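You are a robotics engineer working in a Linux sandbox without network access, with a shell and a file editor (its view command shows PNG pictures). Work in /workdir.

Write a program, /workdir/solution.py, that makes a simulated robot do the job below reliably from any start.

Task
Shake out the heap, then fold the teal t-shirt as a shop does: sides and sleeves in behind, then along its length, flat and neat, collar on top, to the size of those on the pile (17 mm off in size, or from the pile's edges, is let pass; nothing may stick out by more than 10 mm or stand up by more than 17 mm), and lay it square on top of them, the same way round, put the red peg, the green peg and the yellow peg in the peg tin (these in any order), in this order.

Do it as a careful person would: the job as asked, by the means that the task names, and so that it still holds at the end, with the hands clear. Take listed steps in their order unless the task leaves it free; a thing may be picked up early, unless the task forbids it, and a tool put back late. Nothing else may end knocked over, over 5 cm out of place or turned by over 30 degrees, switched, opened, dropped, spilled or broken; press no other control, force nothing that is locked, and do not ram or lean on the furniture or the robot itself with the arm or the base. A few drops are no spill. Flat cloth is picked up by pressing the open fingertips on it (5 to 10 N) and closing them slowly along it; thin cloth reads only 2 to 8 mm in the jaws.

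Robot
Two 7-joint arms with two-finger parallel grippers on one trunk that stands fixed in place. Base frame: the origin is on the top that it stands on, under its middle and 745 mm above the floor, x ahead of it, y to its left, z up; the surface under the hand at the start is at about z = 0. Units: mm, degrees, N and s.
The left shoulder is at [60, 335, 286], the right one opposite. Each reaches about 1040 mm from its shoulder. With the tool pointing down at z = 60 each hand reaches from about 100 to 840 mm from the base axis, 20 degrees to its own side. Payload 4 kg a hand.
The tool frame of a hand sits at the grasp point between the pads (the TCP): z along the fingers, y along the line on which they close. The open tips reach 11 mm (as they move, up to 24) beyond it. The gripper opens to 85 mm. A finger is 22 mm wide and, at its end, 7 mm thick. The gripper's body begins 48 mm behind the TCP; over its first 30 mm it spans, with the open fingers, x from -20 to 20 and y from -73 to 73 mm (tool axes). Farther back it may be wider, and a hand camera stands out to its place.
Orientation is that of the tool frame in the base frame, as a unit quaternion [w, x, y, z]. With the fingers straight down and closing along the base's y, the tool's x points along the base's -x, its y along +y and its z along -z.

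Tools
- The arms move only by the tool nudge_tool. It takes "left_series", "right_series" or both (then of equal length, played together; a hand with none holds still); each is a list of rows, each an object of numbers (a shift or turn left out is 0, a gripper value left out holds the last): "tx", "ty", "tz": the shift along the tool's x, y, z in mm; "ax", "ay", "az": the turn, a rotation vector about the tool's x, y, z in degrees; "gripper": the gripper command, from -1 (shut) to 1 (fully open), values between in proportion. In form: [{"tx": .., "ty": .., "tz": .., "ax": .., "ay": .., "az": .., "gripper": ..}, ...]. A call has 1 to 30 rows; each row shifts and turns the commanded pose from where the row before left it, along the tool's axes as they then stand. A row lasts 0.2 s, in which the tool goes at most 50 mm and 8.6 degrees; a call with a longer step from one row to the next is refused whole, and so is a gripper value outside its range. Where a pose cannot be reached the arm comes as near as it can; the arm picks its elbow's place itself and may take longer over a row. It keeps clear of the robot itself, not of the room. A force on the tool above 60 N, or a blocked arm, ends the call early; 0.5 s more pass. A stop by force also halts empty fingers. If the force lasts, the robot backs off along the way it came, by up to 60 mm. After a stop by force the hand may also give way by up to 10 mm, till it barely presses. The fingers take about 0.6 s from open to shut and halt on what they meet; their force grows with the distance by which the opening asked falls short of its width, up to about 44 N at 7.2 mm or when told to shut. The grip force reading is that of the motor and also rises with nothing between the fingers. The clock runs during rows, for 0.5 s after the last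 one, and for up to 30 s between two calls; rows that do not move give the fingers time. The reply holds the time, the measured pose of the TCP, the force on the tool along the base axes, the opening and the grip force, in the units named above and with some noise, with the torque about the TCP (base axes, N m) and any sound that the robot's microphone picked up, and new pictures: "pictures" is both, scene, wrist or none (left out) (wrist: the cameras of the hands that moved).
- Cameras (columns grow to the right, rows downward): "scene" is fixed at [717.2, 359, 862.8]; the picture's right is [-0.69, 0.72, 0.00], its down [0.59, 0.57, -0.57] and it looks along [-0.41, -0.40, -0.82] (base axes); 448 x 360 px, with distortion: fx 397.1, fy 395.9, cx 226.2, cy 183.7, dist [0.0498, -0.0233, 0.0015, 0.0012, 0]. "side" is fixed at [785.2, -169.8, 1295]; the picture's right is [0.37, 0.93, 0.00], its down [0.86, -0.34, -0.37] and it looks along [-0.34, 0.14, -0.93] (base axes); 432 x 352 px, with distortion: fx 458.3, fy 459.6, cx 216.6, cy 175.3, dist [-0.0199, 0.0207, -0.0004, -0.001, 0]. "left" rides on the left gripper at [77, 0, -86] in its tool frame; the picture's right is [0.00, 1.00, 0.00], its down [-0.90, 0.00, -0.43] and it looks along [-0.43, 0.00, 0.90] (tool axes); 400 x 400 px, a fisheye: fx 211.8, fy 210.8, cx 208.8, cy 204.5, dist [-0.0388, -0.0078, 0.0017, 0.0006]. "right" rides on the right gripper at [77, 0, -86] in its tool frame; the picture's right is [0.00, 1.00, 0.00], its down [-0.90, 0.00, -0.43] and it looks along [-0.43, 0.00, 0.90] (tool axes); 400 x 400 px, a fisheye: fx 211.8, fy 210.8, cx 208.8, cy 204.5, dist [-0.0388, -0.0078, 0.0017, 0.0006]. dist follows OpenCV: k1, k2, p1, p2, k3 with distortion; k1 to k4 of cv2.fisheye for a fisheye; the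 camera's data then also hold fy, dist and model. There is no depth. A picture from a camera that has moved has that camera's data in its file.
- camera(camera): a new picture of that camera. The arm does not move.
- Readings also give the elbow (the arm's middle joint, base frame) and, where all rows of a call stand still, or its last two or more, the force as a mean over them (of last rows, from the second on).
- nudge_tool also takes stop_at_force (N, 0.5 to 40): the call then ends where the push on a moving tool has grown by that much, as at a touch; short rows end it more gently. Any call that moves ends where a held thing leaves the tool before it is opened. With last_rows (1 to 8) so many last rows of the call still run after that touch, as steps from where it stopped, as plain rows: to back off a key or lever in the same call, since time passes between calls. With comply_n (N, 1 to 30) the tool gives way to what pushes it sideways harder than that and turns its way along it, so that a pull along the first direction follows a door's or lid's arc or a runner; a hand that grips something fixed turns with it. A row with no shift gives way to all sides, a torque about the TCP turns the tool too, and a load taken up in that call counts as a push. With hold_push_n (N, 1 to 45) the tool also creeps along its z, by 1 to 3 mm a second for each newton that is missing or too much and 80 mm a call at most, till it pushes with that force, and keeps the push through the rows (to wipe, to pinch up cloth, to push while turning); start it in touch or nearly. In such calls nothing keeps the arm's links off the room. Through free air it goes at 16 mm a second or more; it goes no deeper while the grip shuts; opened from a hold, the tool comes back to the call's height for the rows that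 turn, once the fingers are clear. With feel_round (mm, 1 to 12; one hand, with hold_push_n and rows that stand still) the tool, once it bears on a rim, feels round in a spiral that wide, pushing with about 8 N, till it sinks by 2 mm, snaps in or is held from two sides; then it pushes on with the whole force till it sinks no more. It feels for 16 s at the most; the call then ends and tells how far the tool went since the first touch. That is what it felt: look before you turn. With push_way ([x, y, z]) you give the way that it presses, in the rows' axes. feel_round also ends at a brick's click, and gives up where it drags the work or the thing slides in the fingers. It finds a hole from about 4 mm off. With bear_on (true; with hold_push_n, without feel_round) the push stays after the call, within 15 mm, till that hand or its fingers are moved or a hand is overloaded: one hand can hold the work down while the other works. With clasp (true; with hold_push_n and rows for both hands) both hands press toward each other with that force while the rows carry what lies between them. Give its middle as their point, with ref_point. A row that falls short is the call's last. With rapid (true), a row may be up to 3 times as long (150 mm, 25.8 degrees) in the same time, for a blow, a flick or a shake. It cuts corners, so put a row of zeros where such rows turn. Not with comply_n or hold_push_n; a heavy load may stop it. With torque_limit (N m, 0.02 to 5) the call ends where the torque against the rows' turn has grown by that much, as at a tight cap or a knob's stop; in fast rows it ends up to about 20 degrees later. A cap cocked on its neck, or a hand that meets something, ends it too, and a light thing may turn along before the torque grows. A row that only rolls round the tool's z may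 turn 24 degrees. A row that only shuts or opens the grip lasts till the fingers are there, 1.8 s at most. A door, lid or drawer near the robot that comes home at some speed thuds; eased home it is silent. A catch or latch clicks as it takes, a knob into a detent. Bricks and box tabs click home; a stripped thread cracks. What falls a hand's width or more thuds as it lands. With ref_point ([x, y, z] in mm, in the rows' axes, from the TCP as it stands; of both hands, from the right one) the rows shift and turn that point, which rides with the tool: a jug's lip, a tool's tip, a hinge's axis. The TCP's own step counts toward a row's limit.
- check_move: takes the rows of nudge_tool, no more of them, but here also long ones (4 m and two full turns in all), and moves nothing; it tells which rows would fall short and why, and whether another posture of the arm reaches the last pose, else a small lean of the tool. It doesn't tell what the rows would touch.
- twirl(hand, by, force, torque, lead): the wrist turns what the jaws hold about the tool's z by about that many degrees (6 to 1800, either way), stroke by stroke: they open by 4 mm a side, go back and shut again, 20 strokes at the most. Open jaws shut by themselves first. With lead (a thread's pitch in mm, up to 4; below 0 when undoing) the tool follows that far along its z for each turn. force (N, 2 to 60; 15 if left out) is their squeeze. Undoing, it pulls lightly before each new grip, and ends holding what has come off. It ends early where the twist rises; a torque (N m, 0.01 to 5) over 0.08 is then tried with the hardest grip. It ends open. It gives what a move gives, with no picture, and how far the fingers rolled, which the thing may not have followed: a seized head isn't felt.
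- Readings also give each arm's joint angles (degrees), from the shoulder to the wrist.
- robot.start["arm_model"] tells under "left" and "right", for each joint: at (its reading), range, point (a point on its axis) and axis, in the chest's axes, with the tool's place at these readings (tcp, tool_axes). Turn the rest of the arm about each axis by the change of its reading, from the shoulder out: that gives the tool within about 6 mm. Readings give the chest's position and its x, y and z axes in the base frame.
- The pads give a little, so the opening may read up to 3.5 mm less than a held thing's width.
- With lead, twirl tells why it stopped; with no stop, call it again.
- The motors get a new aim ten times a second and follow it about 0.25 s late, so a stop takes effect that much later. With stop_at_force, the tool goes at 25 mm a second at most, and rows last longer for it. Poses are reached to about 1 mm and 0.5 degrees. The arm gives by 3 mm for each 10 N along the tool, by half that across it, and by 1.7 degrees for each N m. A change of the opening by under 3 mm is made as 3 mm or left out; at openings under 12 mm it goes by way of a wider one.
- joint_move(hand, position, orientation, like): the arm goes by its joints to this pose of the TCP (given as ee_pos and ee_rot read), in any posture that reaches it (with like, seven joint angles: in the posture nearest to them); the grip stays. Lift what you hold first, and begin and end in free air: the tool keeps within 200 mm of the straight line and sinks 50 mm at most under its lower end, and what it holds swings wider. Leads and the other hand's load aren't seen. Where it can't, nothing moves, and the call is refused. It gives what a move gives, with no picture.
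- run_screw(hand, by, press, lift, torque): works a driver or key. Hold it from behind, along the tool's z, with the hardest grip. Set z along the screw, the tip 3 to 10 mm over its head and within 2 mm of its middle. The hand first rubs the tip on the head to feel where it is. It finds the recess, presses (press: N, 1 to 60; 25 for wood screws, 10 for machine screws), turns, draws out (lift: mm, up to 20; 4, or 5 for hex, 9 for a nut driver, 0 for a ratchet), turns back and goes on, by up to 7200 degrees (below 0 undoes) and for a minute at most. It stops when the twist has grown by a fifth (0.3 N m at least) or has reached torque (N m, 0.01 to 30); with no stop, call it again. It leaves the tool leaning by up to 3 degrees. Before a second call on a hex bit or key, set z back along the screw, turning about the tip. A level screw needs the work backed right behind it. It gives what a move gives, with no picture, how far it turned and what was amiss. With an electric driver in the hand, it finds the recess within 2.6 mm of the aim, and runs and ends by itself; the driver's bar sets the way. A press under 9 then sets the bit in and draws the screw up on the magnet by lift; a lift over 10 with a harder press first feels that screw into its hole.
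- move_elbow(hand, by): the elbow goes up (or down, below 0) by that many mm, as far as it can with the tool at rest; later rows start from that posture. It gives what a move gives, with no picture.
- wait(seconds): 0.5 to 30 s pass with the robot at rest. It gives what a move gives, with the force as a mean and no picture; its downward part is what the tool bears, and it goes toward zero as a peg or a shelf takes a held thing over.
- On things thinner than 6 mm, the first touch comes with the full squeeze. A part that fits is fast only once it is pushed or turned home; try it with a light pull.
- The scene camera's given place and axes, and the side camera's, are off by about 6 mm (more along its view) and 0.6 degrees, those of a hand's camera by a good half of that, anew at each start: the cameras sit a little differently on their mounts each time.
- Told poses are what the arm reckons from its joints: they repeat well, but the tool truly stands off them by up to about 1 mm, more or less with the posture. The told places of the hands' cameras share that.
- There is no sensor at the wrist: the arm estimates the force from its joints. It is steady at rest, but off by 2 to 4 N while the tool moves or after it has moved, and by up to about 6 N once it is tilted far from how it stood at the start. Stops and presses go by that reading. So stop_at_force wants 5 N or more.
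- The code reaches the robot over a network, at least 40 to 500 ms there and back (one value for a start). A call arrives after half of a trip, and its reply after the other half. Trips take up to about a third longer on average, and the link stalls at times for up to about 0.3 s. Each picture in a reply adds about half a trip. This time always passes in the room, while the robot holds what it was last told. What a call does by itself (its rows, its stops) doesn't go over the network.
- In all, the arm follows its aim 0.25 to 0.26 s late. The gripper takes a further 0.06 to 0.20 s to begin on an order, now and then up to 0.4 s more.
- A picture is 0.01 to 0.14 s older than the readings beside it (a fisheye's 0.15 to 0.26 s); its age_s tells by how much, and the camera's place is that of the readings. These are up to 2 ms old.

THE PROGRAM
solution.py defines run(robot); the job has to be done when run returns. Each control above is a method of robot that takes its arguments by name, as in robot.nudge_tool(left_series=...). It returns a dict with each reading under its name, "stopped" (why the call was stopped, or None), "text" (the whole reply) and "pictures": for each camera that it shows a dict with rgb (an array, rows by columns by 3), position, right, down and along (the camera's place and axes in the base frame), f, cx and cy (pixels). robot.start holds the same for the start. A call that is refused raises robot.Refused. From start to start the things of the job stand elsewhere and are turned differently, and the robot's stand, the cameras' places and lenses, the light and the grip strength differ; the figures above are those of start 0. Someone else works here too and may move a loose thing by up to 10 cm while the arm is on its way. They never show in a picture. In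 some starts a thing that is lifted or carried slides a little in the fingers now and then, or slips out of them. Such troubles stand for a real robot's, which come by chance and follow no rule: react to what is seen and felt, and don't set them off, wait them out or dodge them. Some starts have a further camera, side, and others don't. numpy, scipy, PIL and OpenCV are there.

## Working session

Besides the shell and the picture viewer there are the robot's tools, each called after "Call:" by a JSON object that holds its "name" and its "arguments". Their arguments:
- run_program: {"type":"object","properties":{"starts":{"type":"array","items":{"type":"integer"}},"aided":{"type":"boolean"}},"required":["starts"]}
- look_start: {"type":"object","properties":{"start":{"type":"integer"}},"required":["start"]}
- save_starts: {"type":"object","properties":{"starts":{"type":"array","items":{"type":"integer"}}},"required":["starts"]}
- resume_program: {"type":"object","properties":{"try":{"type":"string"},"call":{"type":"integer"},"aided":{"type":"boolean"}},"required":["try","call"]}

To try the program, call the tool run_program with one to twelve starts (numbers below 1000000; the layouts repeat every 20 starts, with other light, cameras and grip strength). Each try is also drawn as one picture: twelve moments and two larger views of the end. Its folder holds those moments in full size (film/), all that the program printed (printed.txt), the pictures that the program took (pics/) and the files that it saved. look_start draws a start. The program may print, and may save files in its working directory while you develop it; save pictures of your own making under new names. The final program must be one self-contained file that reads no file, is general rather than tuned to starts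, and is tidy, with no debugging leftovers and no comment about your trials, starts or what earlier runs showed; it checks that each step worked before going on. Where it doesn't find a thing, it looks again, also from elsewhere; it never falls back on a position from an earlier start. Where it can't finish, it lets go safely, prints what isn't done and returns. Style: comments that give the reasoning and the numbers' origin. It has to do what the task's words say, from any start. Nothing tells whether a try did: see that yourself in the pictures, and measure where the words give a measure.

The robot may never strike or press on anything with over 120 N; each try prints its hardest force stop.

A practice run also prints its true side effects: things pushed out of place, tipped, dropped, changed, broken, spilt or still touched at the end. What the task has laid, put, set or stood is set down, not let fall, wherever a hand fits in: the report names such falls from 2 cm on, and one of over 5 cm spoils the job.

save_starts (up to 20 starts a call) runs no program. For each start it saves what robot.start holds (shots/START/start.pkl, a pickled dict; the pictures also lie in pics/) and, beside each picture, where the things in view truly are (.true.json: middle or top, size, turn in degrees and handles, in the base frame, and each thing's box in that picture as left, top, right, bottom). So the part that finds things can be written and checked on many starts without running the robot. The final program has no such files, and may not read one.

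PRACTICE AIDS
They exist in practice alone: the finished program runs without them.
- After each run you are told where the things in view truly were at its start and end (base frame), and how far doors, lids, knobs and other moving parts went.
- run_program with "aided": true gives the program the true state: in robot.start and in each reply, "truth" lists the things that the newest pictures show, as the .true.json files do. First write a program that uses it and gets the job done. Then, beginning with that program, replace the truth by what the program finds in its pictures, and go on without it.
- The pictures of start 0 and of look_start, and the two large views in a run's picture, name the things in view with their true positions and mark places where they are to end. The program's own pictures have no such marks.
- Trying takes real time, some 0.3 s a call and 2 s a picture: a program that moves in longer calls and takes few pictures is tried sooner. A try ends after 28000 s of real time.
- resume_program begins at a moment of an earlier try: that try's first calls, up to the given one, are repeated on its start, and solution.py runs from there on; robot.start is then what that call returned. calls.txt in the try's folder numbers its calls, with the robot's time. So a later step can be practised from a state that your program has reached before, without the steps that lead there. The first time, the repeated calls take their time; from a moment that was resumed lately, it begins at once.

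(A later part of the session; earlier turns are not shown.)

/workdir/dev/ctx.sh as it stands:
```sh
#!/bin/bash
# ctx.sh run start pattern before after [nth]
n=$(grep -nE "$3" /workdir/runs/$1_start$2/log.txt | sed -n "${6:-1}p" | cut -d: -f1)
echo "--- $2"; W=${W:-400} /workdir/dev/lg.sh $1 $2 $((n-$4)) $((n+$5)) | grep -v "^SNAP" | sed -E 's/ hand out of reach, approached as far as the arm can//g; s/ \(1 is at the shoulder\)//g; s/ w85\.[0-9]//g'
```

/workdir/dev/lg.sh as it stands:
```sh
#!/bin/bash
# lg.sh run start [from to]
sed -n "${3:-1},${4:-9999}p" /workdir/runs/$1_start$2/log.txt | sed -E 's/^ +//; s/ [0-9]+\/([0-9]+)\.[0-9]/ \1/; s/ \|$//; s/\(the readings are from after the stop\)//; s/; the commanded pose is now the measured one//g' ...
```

View /workdir/view/a.png

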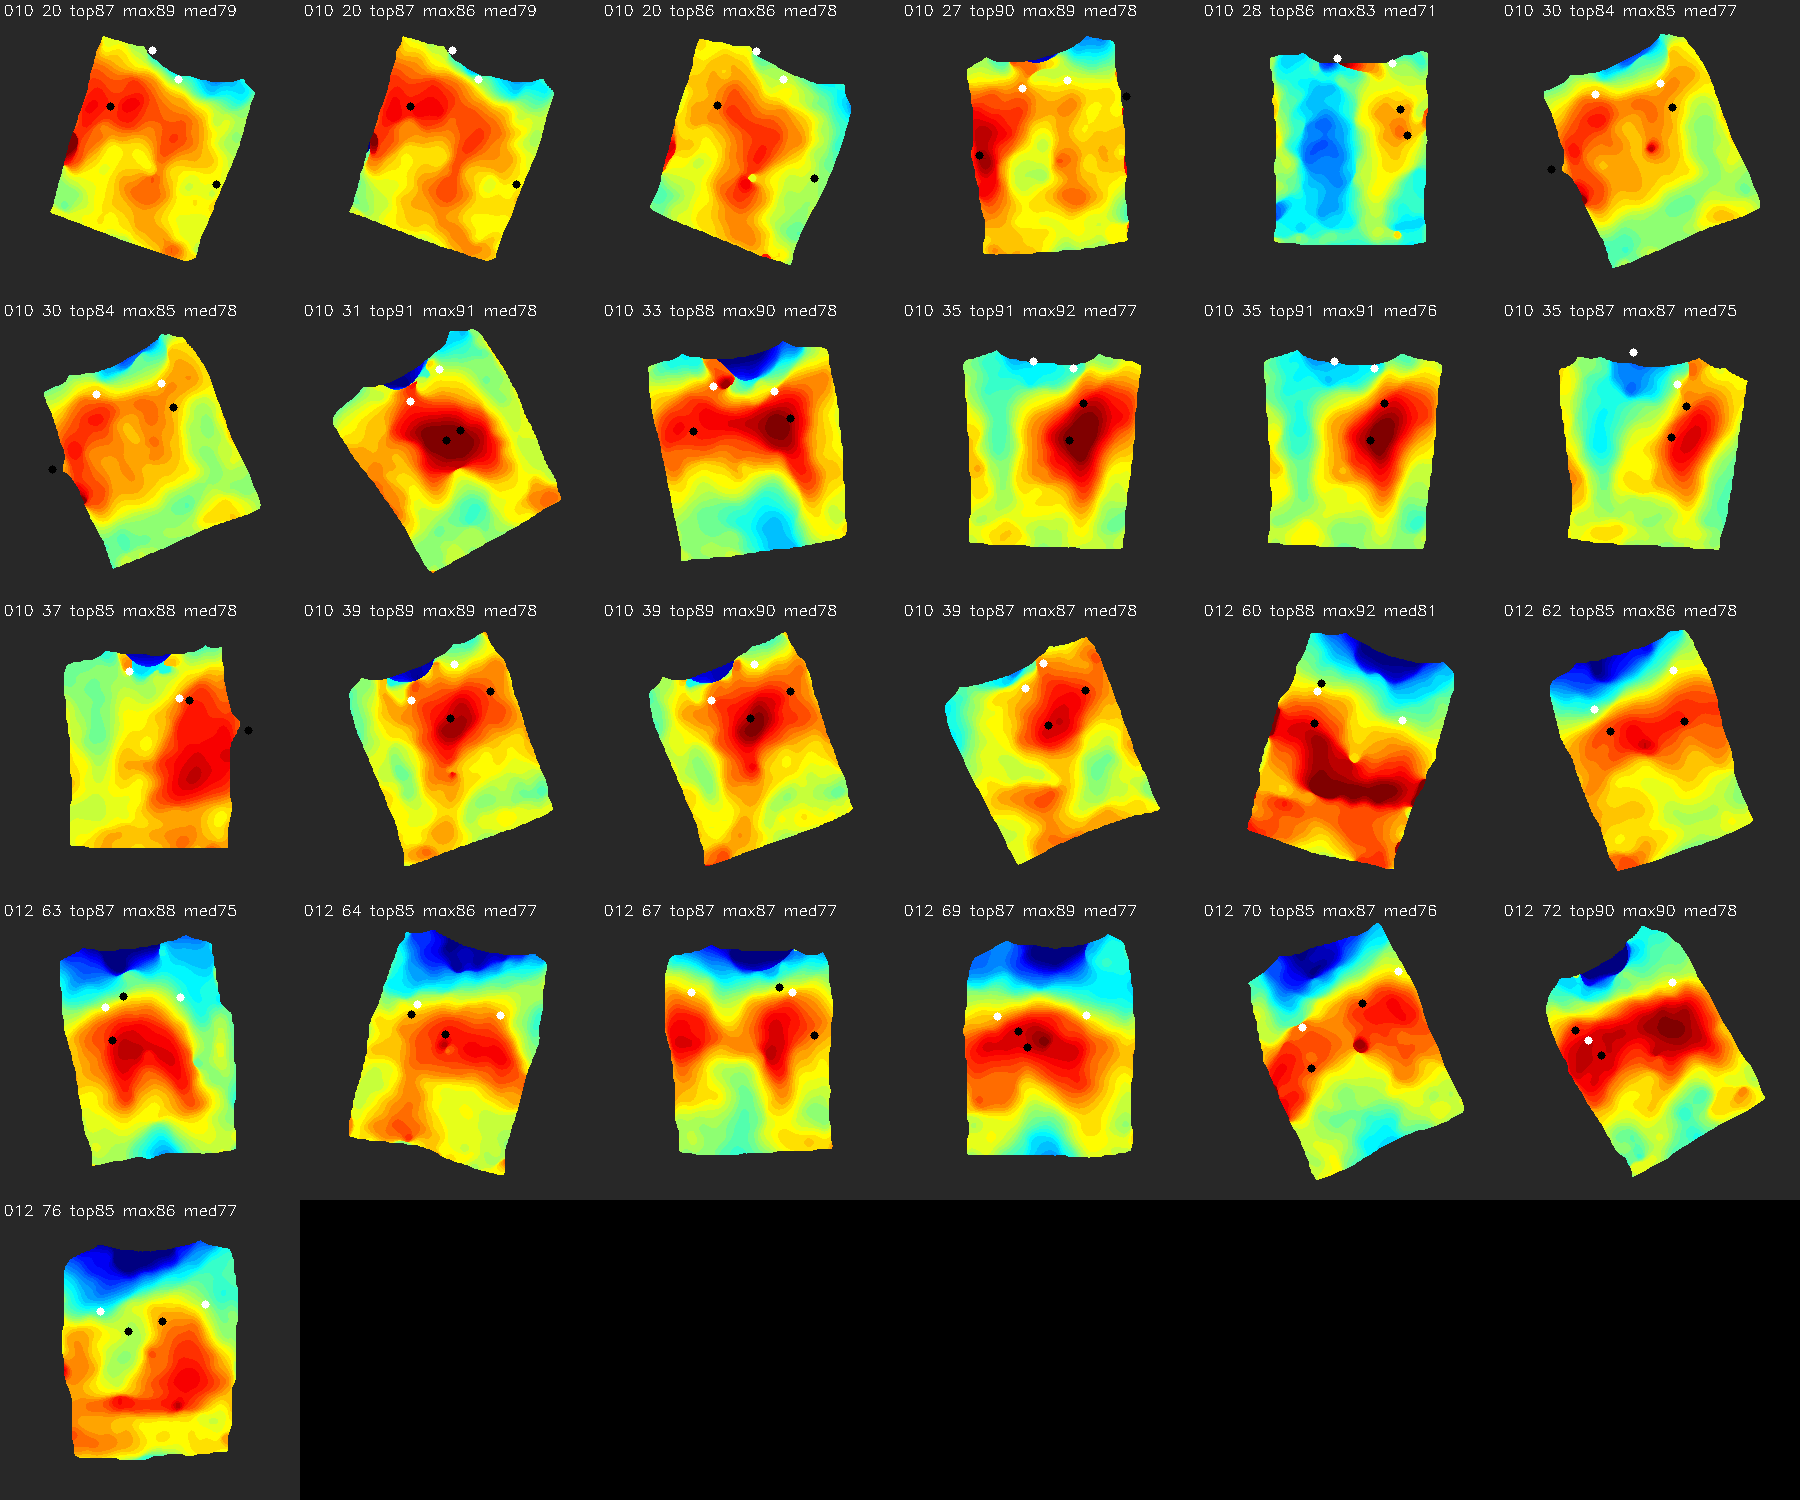

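```bash
cd /workdir && dev/ctx.sh 012 66 "FAILED" 5 7; dev/ctx.sh 012 77 "FAILED" 5 7; dev/ctx.sh 012 77 "UNTANGLE" 4 1; dev/ctx.sh 012 62 "UNTANGLE" 4 1; grep -v SNAP runs/012_start78/log.txt | cut -c1-150 | head -40
```

```text
--- 66
package [567.8  46.6] -3.8 234.7 193.2
#105 297 pinch n15 L[471,123,37] w56.2 f[0,0,2] j[9,36,-103] e600 R[464,-22,39] w56.2 f[2,1,0] j[-24,20,64] e584
#106 298 pinch n2 L[475,123,26] w56.6 f[-1,-2,7] j[9,34,-103] e595 R[463,-21,28] w56.2 f[2,1,4] j[-24,18,64] e578
#107 300 pinch n8 L[499,120,32] w9.0 f[-5,-1,7] j[9,38,-102] e589 R[488,-22,33] w7.0 f[0,1,6] j[-24,22,65] e572
#108 305 transfer n30 L[585,-53,325] w8.2 f[6,9,1] j[-4,76,-53] e619 R[561,-98,324] w6.6 f[-7,-7,-2] j[6,85,-8] e645 |left: row 21 (row 21: the arm would meet the other arm; short by 15.0 mm and 6.0 degrees)
FAILED a move fell short
== abandon
#109 305 abandon n1 L[584,-53,325] w8.2 f[5,9,1] j[-4,76,-53] e619 R[561,-98,324] w6.6 f[-6,-7,-2] j[6,85,-8] e645
#110 310 abandon n18 L[262,94,40] w8.2 f[5,-9,4] j[-6,8,-65] e652 R[270,-31,43] w7.4 f[-1,10,7] j[-3,17,-28] e642
Trying again: a move fell short
#111 311 release n5 L[257,104,126] w33.9 f[-1,-1,-1] j[-10,30,-65] e694 R[270,-42,129] w34.3 f[1,0,0] j[0,35,-31] e683
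#112 314 look n10 L[390,175,400] f[-2,0,0] j[-3,91,-25] e704 R[391,-94,400] w84.6 f[1,1,0] j[8,92,-33] e697
--- 77
package [610.4  88.7] 1.1 230.3 191.4
#160 405 pinch n16 L[509,157,36] w56.4 f[0,1,0] j[-14,40,55] e588 R[520,12,39] w56.4 f[0,1,-1] j[-7,34,-95] e566
#161 406 pinch n2 L[513,158,26] w57.2 f[-1,1,7] j[-13,38,55] e582 R[520,12,29] w56.7 f[-2,0,5] j[-7,32,-94] e561
#162 409 pinch n8 L[537,157,32] w7.3 f[-3,0,9] j[-14,42,57] e574 R[545,13,35] w9.6 f[-4,2,4] j[-6,37,-95] e552
#163 414 transfer n30 L[580,-62,314] w6.8 f[-22,18,-5] j[-5,69,-33] e627 R[604,-98,322] w8.3 f[20,-16,2] j[-4,84,-25] e629 |left: row 23 (row 23: the arm would meet the other arm; short by 4.0 mm and 1.0 degrees)
FAILED a move fell short
== abandon
#164 415 abandon n1 L[580,-63,315] w6.8 f[-23,18,-4] j[-5,69,-33] e627 R[605,-98,322] w8.3 f[21,-16,3] j[-4,84,-25] e629
#165 419 abandon n19 L[293,124,44] w7.3 f[-4,-7,5] j[-8,11,-31] e653 R[287,10,40] w9.6 f[6,6,10] j[-6,18,-54] e631
Trying again: a move fell short
#166 421 release n5 L[294,132,132] w34.1 f[-1,0,0] j[-8,32,-32] e694 R[282,-2,121] w33.5 f[-2,2,-2] j[-10,35,-55] e670
#167 424 look n10 L[390,210,399] f[0,0,1] j[-1,91,-19] e705 R[391,-60,400] f[-1,0,-1] j[-7,94,-41] e691
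--- 77
#131 325 pinch n8 L[332,-70,26] w2.3 f[0,-1,5] j[-5,37,-65] e586 R[636,-124,27] w4.4 f[-2,-1,4] j[13,56,-7] e514
#132 329 fold_side n14 L[327,13,38] w2.3 f[-2,-1,1] j[-13,17,-52] e625 R[616,108,38] w3.1 f[0,1,-1] j[19,75,-35] e417
#133 333 release n9 L[323,52,109] w30.4 f[-2,0,0] j[4,29,-28] e673 R[612,146,107] w30.4 f[-3,1,0] j[9,74,-42] e459
#134 335 look n12 L[324,53,145] w30.4 f[-1,0,0] j[-14,35,-43] e683 R[612,146,149] w29.9 f[-2,1,0] j[10,75,-42] e483 |left: row 1 (row 1: the arm would meet the other arm; short by 5.0 mm and 0.0 degrees)
UNTANGLE
#135 336 untangle n2 L[324,52,150] w30.4 f[-1,0,1] j[-14,36,-43] e684 R[612,146,149] w29.9 f[-2,1,0] j[10,75,-42] e483 |left: row 1 (row 1: the arm would meet the other arm; short by 39.0 mm and 0.0 degrees)
--- 62
#43 119 pinch n8 L[314,-102,26] w3.3 f[-2,-2,2] j[1,39,-58] e579 R[611,-187,28] w2.7 f[0,-2,4] j[10,49,-7] e543
#44 123 fold_side n14 L[315,-11,36] w3.3 f[0,0,1] j[-8,19,-43] e623 R[613,65,36] w2.4 f[1,-1,2] j[17,79,-37] e422
#45 126 release n9 L[316,30,107] w30.0 f[-1,1,-2] j[-27,29,-55] e660 R[612,105,107] w29.7 f[-2,0,0] j[18,79,-40] e460
#46 128 look n12 L[316,30,109] w30.0 f[-1,1,-1] j[-27,29,-55] e661 R[611,104,148] w29.7 f[-1,0,0] j[20,78,-40] e487 |left: row 1 (row 1: the arm would meet the other arm; short by 41.0 mm and 0.0 degrees)
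UNTANGLE
#47 129 untangle n2 L[315,30,121] w30.0 f[0,2,-2] j[-28,31,-54] e666 R[611,104,148] w29.7 f[-1,0,0] j[20,78,-40] e487 |left: row 1 (row 1: the arm would meet the other arm; short by 34.0 mm and 0.0 degrees)
{'limit': 520, 'HOLD': 145, 'NARROWER': -2}
   #1 5/4.1 survey n9 L[400,211,380] w85.2 f[0,0,-1] j[2,87,161] e704 R[400,-210,380] w85.2 f[0,0,1] j[90,92,-175] e682
   #2 18/14.2 repose n0 L[400,210,380] w85.2 f[-1,1,0] j[6,87,-18] e704 R[400,-210,380] w85.2 f[0,1,2] j[90,92,-175] e682
   #3 29/23.1 repose n0 L[400,210,380] w85.2 f[-1,1,0] j[6,87,-18] e704 R[400,-210,380] w85.2 f[0,0,0] j[3,87,-19] e704
   #4 36/26.1 calibrate n11 L[421,67,400] w85.2 f[-2,2,0] j[2,94,-90] e685 R[420,-192,400] w85.2 f[0,0,1] j[-3,92,34] e701
   #5 44/31.0 calibrate n18 L[421,193,400] w85.2 f[-1,0,0] j[-10,92,32] e700 R[421,-68,400] w85.2 f[1,0,1] j[7,94,-89] e685
   #6 50/34.6 look n11 L[390,-16,400] w85.2 f[-2,1,-1] j[-8,97,-49] e671 R[389,-284,400] w85.2 f[-1,1,0] j[11,91,-7] e706
   #7 57/38.2 look n10 L[390,286,398] w85.2 f[0,0,0] j[4,90,-7] e706 R[389,15,400] w85.2 f[2,0,0] j[-4,97,-48] e673
LANE [215. -45.] 0.0 errors {'left': array([ 4.1, -4. ,  0. ]), 'right': array([-2.6, -2.7,  0. ])}
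   #8 62/42.1 look n11 L[390,-65,401] w85.2 f[-1,0,0] j[-10,101,-53] e651 R[391,-335,400] w85.2 f[1,-1,1] j[12,90,2] e706
   #9 67/46.4 park n13 L[400,440,319] w85.2 f[-1,0,-1] j[13,76,20] e703 R[391,-336,400] w85.2 f[1,-1,1] j[12,90,2] e706
   #10 71/48.9 view_from_above n8 L[400,441,319] w85.2 f[-1,-1,-1] j[13,76,20] e703 R[296,-357,230] w85.2 f[1,1,1] j[13,58,5] e705
   #11 75/51.1 view_from_above n6 L[400,441,319] w85.2 f[-1,-1,-1] j[13,76,20] e703 R[186,-356,230] w85.2 f[-1,1,0] j[12,64,1] e675
   #12 78/53.4 view_from_above n6 L[400,441,319] w85.2 f[-1,0,-1] j[13,76,20] e703 R[186,-477,230] w85.2 f[-1,2,0] j[42,61,29] e689
   #13 82/55.6 view_from_above n6 L[400,440,319] w85.2 f[-1,-1,-1] j[13,76,20] e703 R[297,-476,229] w85.2 f[-1,2,1] j[44,58,33] e706
   #14 91/60.7 look n19 L[391,-266,399] w85.2 f[-1,0,0] j[-10,89,-65] e597 R[390,-536,400] w85.2 f[0,1,2] j[48,93,42] e696
   #15 93/63.0 repose n0 L[391,-265,399] w85.2 f[-1,0,0] j[-10,89,-65] e597 R[390,-536,400] w85.2 f[0,1,2] j[29,92,38] e699
   #16 100/68.5 park n17 L[402,440,320] w85.2 f[-1,0,-1] j[15,76,20] e703 R[390,-536,400] w85.2 f[0,1,2] j[29,92,38] e699
   #17 104/71.2 view_from_above n9 L[401,439,320] w85.2 f[-1,0,-1] j[14,76,20] e703 R[298,-354,230] w85.2 f[-1,2,0] j[12,58,4] e706
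   #18 108/73.4 view_from_above n6 L[401,439,320] w85.2 f[-1,1,-2] j[14,76,20] e703 R[188,-353,230] w85.2 f[0,0,0] j[9,64,3] e677
   #19 112/75.7 view_from_above n6 L[401,439,320] w85.2 f[-1,1,-1] j[14,76,20] e703 R[188,-474,230] w85.2 f[0,0,0] j[38,61,31] e692
   #20 116/77.9 view_from_above n6 L[401,439,320] w85.2 f[-1,0,-2] j[14,76,20] e703 R[298,-473,229] w85.2 f[0,1,0] j[37,58,32] e706
   #21 124/83.0 look n16 L[390,335,399] w85.2 f[-1,0,-1] j[6,90,1] e706 R[389,64,402] w85.2 f[-2,0,0] j[-1,100,-50] e654
   #22 127/85.6 park n4 L[399,440,320] w85.2 f[-2,0,0] j[14,76,20] e703 R[389,64,402] w85.2 f[-1,0,-1] j[-1,100,-50] e654
   #23 133/89.3 view_from_above n14 L[399,440,320] w85.2 f[-2,0,0] j[14,76,20] e704 R[299,-363,230] w85.2 f[0,1,1] j[22,58,6] e706
   #24 136/91.5 view_from_above n6 L[399,440,320] w85.2 f[-2,0,0] j[14,76,20] e704 R[189,-363,228] w85.2 f[2,0,1] j[18,64,-1] e675
   #25 140/93.8 view_from_above n6 L[399,440,320] w85.2 f[-2,0,0] j[14,76,20] e704 R[188,-483,231] w85.2 f[0,2,0] j[49,62,25] e685
   #26 144/96.0 view_from_above n6 L[399,440,320] w85.2 f[-2,0,0] j[14,76,20] e704 R[299,-483,230] w85.2 f[0,1,0] j[57,58,36] e706
Traceback (most recent call last):
  File "solution.py", line 1744, in run
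    try: main(SPY)
         ~~~~^^^^^
  File "solution.py", line 1766, in main
    J = Job(robot); J.survey(); J.find_pile(); J.strictness = 9
                                ~~~~~~~~~~~^^
  File "solution.py", line 1704, in g
    r = f(self, *a, **k)
  File "solution.py", line 1251, in find_pile
    raise Trouble('the pile was not found')
<run_path>.Trouble: the pile was not found
```

```bash
cd /workdir; ls; wc -l src/*.py dev/*; cat src/a_geometry.py src/b_arms.py
```

```text
dev
old
pics
runs
shots
solution.py
src
start0
view
   163 src/a_geometry.py
   176 src/b_arms.py
   332 src/c_vision.py
    57 src/d_table.py
   207 src/e_cloth.py
   259 src/f_open.py
   246 src/g_fold.py
   179 src/h_pegs.py
    42 src/i_job.py
     2 dev/build.sh
    26 dev/cam0.py
     4 dev/ctx.sh
    16 dev/e1.py
    27 dev/e10.py
    49 dev/e2.py
   110 dev/e3.py
    25 dev/e4.py
    43 dev/e5.py
    52 dev/e6.py
    30 dev/e7.py
    31 dev/e8.py
    27 dev/e9.py
    35 dev/fake.py
    36 dev/fin.py
    87 dev/harness.py
    20 dev/hmap.py
    26 dev/lays.py
     3 dev/lg.sh
    82 dev/lib0.py
    13 dev/meas.py
    22 dev/mont.py
    11 dev/reach.py
    16 dev/rows.py
    16 dev/sheet.py
     4 dev/sm.sh
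  2474 total
import itertools
from contextlib import suppress

import cv2
import numpy as np
from scipy import ndimage, optimize
from scipy.spatial.transform import Rotation

HANDS = ('left', 'right')
SIDE = {'left': 1, 'right': -1}
OTHER = {'left': 'right', 'right': 'left'}
SHOULDER = {hand: np.array([60.0, 335 * SIDE[hand], 286]) for hand in HANDS}
PEGS = ('red', 'green', 'yellow')

# The shirt as it measures when it lies open (mm, from the middle of its hem).
WIDTH = 316.0        # across the body
LENGTH = 422.0       # to the two points of the neck
NECK = 55.0          # from the middle line to each of them
SLOPE = 0.47         # fall of the shoulders beyond them
SLEEVE = 240.0       # from the middle line to a sleeve's tip


class Trouble(Exception):
    """A step did not work; the message says which."""


class Missed(Trouble):
    """A pinch took no cloth, so the shirt still lies as it did."""


# ---------------------------------------------------------------- geometry

def unit(v):
    v = np.asarray(v, float)
    return v / (np.linalg.norm(v) + 1e-9)


def way(degrees):
    return np.array([np.cos(np.radians(degrees)), np.sin(np.radians(degrees))])


def bearing(v):
    return float(np.degrees(np.arctan2(v[1], v[0])))


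def wrap(degrees, period=360.0, middle=0.0):
    return (degrees - middle + period / 2) % period - period / 2 + middle


def turned(points, degrees):
    c, s = way(degrees)
    return np.asarray(points, float) @ np.array([[c, s], [-s, c]])


def pose(xy, z, heading=0.0, lean=(0.0, 0.0)):
    """A hand pose as six numbers that can be blended linearly.

    heading is the side of the tool on which the camera sits (the jaws close
    across it); lean is the way and angle by which the fingers leave the
    vertical. Blending headings never winds the wrist through its limit.
    """
    return np.array([xy[0], xy[1], z, heading, lean[0], lean[1]], float)


def attitude(p):
    """The rotation of a pose, or of each in an array."""
    heading, x, y = p[..., 3:].T
    return (Rotation.from_rotvec(np.stack([y, -x, 0 * x], -1), degrees=True)
            * Rotation.from_euler('xz', np.stack([0 * x + 180, heading], -1), degrees=True))


def pointing(p):
    return attitude(p).apply([0, 0, 1])


def shifted(p, dx=0.0, dy=0.0, dz=0.0):
    return p + np.array([dx, dy, dz, 0, 0, 0])


def tip_reach(opening):
    """How far the fingertips stand beyond the TCP: they swing on 57 mm links,
    from the given 11 mm when open to 24 mm when shut."""
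    return np.sqrt(57.15 ** 2 - (opening / 2 - 5.3) ** 2) - 32.4


def strain(hand, poses):
    """How far poses lie outside the arm's comfortable range (0 inside it).

    From the arm model: upper arm 421, forearm 314, wrist to TCP 310 mm. The
    elbow's limits keep the wrist 245 to 735 mm from the shoulder, and the wrist
    bends by 117 degrees at most. The other arm fills 230 mm round its shoulder.
    """
    poses = np.atleast_2d(poses)
    angle = np.linalg.norm(poses[:, 4:], axis=1, keepdims=True) + 1e-9
    tool = np.c_[poses[:, 4:] / angle * np.sin(np.radians(angle)), -np.cos(np.radians(angle))]
    wrist = poses[:, :3] - 310 * tool
    span = wrist - SHOULDER[hand]
    length = np.linalg.norm(span, axis=1)
    along = span / length[:, None]
    up = [0, 0, 1] - along * along[:, 2:]
    up /= np.linalg.norm(up, axis=1, keepdims=True) + 1e-9
    a = np.clip((421 ** 2 - 314 ** 2 + length ** 2) / (2 * length), 0, 421)
    forearm = span - a[:, None] * along - np.sqrt(421 ** 2 - a ** 2)[:, None] * up
    bend = np.degrees(np.arccos(np.clip(
        (forearm * tool).sum(1) / np.linalg.norm(forearm, axis=1), -1, 1)))
    return (np.maximum(0, length - 712) + np.maximum(0, 275 - length) + 3 * np.maximum(0, bend - 106)
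            + np.maximum(0, 230 - np.linalg.norm(wrist - SHOULDER[OTHER[hand]], axis=1)))


def unwound(hand, xy, heading, roll=158):
    """The nearest heading that keeps the wrist's roll off its end at 175 degrees."""
    ahead = bearing(np.asarray(xy)[:2] - SHOULDER[hand][:2])
    return float(np.clip(heading, ahead - roll, ahead + roll))


def eased(hand, p):
    """The pose with the least change of lean that the arm reaches well."""
    change = np.stack(np.meshgrid(*[np.arange(-60, 61, 3.0)] * 2), -1).reshape(-1, 2)
    poses = p + np.c_[np.zeros((len(change), 4)), change]
    return poses[np.argmin(2 * strain(hand, poses) + np.linalg.norm(change, axis=1))]


def tip_pose(hand, xy, z, heading, lean=(0.0, 0.0)):
    """The pose that has the shut fingertips at a place. Cloth takes a twist,
    so heading and lean give way where the arm needs it."""
    tip = np.r_[xy, z]
    p = pose(xy, z, unwound(hand, xy, heading), lean)
    p[:3] = tip - tip_reach(0) * pointing(p)
    p = eased(hand, p)
    p[:3] = tip - tip_reach(0) * pointing(p)
    return p


def tip_of(p):
    return p[:3] + tip_reach(0) * pointing(p)


# A hand as balls (x, y, z in its tool frame, radius): knuckles, body, wrist and camera.
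BALLS = np.array([[0, 35, -45, 28], [0, -35, -45, 28], [0, 0, -110, 45], [0, 0, -180, 48], [0, 0, -250, 50],
                  [0, 0, -310, 55], [80, 25, -100, 32], [80, -25, -100, 32]], float)


def gaps(first, second):
    """The room between two hands, for each pair from two arrays of poses."""
    a, b = (poses[:, None, :3] + BALLS[:, :3] @ attitude(poses).inv().as_matrix() for poses in (first, second))
    distances = np.linalg.norm(a[:, None, :, None] - b[None, :, None], axis=-1)
    return (distances - BALLS[:, 3:] - BALLS[:, 3]).min((2, 3))


class Frame:
    """Axes on the table: u along the heading, v to the left of it."""

    def __init__(self, origin, heading):
        self.origin = np.asarray(origin, float)
        self.heading = float(heading)

    def at(self, u, v):
        return self.origin + turned(np.stack(np.broadcast_arrays(u, v), -1), self.heading)

    def local(self, xy):
        return turned(np.asarray(xy)[..., :2] - self.origin, -self.heading)


# -------------------------------------------------------------------- arms

HOME = {hand: pose([400, SIDE[hand] * 440], 320) for hand in HANDS}


class Arms:
    """Turns lists of poses into rows, and keeps the latest readings."""

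    def __init__(self, robot):
        self.robot = robot
        self.read = robot.start
        self.goal = {}
        self.aim = {}
        for hand in HANDS:
            # The last joint's reading tells which way round the heading is wound.
            self.goal[hand] = pose((0, 0), 0, -SIDE[hand] * self.joints(hand)[6])
            self.resync(hand)

    def position(self, hand):
        return np.array(self.read[hand + '_ee_pos'], float)

    def rotation(self, hand):
        w, x, y, z = self.read[hand + '_ee_rot']
        return Rotation.from_quat([x, y, z, w])

    def joints(self, hand):
        return self.read[hand + '_joint angles']

    def opening(self, hand):
        return self.read[hand + '_gripper_width']

    def force(self, hand):
        return np.array(self.read[hand + '_wrist_force'], float)

    def resync(self, hand):
        """Take the measured pose as the one that the next rows start from."""
        position, rotation = self.position(hand), self.rotation(hand)
        self.aim[hand] = (position, rotation)
        tool = rotation.apply([0, 0, 1])
        lean = unit(tool[:2]) * np.degrees(np.arccos(np.clip(-tool[2], -1, 1)))
        upright = Rotation.from_rotvec([-lean[1], lean[0], 0], degrees=True) * rotation
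        heading = wrap(bearing(upright.apply([1, 0, 0])), middle=self.goal[hand][3])
        self.goal[hand] = pose(position, position[2], heading, lean)

    def repose(self, hand, p):
        """Go to p by the joints, elbow up and the wrist mid-range, if the robot finds a way."""
        x, y, z, w = attitude(p).as_quat()
        try:
            self.read = self.robot.joint_move(
                hand=hand, position=p[:3].tolist(), orientation=[w, x, y, z], like=[25, 25, 0, 95, 0, 65, 0])
        except self.robot.Refused:
            return False
        self.goal[hand] = p
        self.resync(hand)
        return not self.read['stopped']

    def untangle(self):
        """Bring both hands home when the arms are in each other's way. A joint
        move may sink by 50 mm, so it starts no lower than 170."""
        waiting = list(HANDS)
        for forward, aside, up in [(0, 0, 90), (0, 120, 40), (90, 0, 40), (-90, 60, 40)] * 2:
            for hand in waiting:
                p = shifted(self.goal[hand], forward, SIDE[hand] * aside, up)
                p[0], p[2] = np.clip(p[0], 220, 640), min(p[2], 420)
                with suppress(Trouble):
                    self.move({hand: [eased(hand, p)]})
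            for hand in waiting * 2:
                if hand in waiting and self.goal[hand][2] > 170 and self.repose(hand, HOME[hand]):
                    waiting.remove(hand)
            if not waiting:
                return
        raise Trouble('the arms are stuck')

    def travel(self, posts, pictures='none'):
        """Take empty hands to poses in free air, first up over all that is on the table."""
        def legs():
            return {hand: [eased(hand, shifted(self.goal[hand], dz=max(0, 150 - self.goal[hand][2]))), (post, 85)]
                    for hand, post in posts.items()}

        try:
            self.move(legs(), pictures=pictures)
        except Trouble:
            self.untangle()
            self.move(legs(), pictures=pictures)

    def plan(self, legs, step, twist):
        """The waypoints, a row apart, of legs that are played together:
        {hand: [pose or (pose, opening[, least rows])]}."""
        points = {hand: [(self.goal[hand], None)] for hand in legs}
        for i in range(max(map(len, legs.values()))):
            now = {}
            count = 1
            for hand, path in legs.items():
                start = points[hand][-1][0]
                leg = path[i] if i < len(path) else start
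                p, opening, least = (leg + (1,))[:3] if isinstance(leg, tuple) else (leg, None, 1)
                turn = np.hypot(p[3] - start[3], np.linalg.norm(p[4:] - start[4:]))
                count = max(count, least, np.linalg.norm(p[:3] - start[:3]) / step, turn / twist)
                now[hand] = (start, p, opening)
            count = int(np.ceil(count))
            for hand, (start, p, opening) in now.items():
                points[hand] += [(start + (p - start) * k / count, opening) for k in range(1, count + 1)]
        return {hand: path[1:] for hand, path in points.items()}

    def series(self, points):
        """Waypoints as the tool's arguments: steps along the tool's own axes."""
        series = {}
        for hand, path in points.items():
            position, rotation = self.aim[hand]
            rows = series[hand + '_series'] = []
            for p, opening in path:
                shift = rotation.inv().apply(p[:3] - position)
                turn = (rotation.inv() * attitude(p)).as_rotvec(degrees=True)
                position, rotation = p[:3], attitude(p)
                rows.append(dict(zip(('tx', 'ty', 'tz', 'ax', 'ay', 'az'), np.r_[shift, turn].round(3).tolist())))
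                if opening is not None:
                    rows[-1]['gripper'] = float(np.clip(opening / 42.5 - 1, -1, 1))
        return series

    def reaches(self, legs):
        """Whether the arms could play these legs from where they are."""
        return 'short by' not in self.robot.check_move(**self.series(self.plan(legs, 400, 60)))['text']

    def move(self, legs, step=46.0, loaded=False, pictures='none', **options):
        """Play legs together.

        Rows add to the commanded pose, not to the measured one. In free air
        the two agree, so the measured pose is taken over to shed drift; a
        loaded hand is bent away from its command, which is then kept. Falling
        short, or any stop but a touch that was asked for, is raised as Trouble.
        """
        points = self.plan(legs, step, 7.5)
        if pictures == 'wrist':
            # The arm lags by 0.25 s and the picture by as much again: stand still for it.
            points = {hand: path + path[-1:] * 2 for hand, path in points.items()}
        total = len(next(iter(points.values())))
        for i in range(0, total, 30):
            part = {hand: path[i:i + 30] for hand, path in points.items()}
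            self.read = self.robot.nudge_tool(**self.series(part), **options,
                                              pictures=pictures if i + 30 >= total else 'none')
            stopped = self.read['stopped']
            for hand, path in part.items():
                self.goal[hand] = path[-1][0]
                self.aim[hand] = (self.goal[hand][:3], attitude(self.goal[hand]))
            short = any(np.linalg.norm(self.position(hand) - self.goal[hand][:3]) > 12 for hand in legs)
            if stopped or short or not loaded:
                for hand in legs:
                    self.resync(hand)
            if stopped and 'stop_at_force' in options:
                break
            if stopped or short:
                raise Trouble('a move %s' % (stopped or 'fell short'))
        return self.read

    def insist(self, legs, **options):
        """A move that opens or shuts the jaws. The robot halts it when cloth
        shifts between them, so what is left of it is played again."""
        for _ in range(2):
            try:
                return self.move(legs, **options)
            except Trouble:
                if 'left the tool' not in (self.read['stopped'] or ''):
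                    raise
                done = min(np.argmin([np.linalg.norm((leg[0] if isinstance(leg, tuple) else leg)[:3]
                                                     - self.position(hand)) for leg in path])
                           for hand, path in legs.items())
                legs = {hand: path[done:] for hand, path in legs.items()}
        return self.move(legs, **options)

    def touch_down(self, hand, lowest):
        """Sink till the hand meets something, or its TCP is at the lowest height.
        At 12 mm a second the stop's delay adds 10 N; 6 N is above the reading's noise."""
        p = self.goal[hand]
        self.move({hand: [shifted(p, dz=lowest - p[2])]}, step=2.5, stop_at_force=6)
        return self.goal[hand]
```

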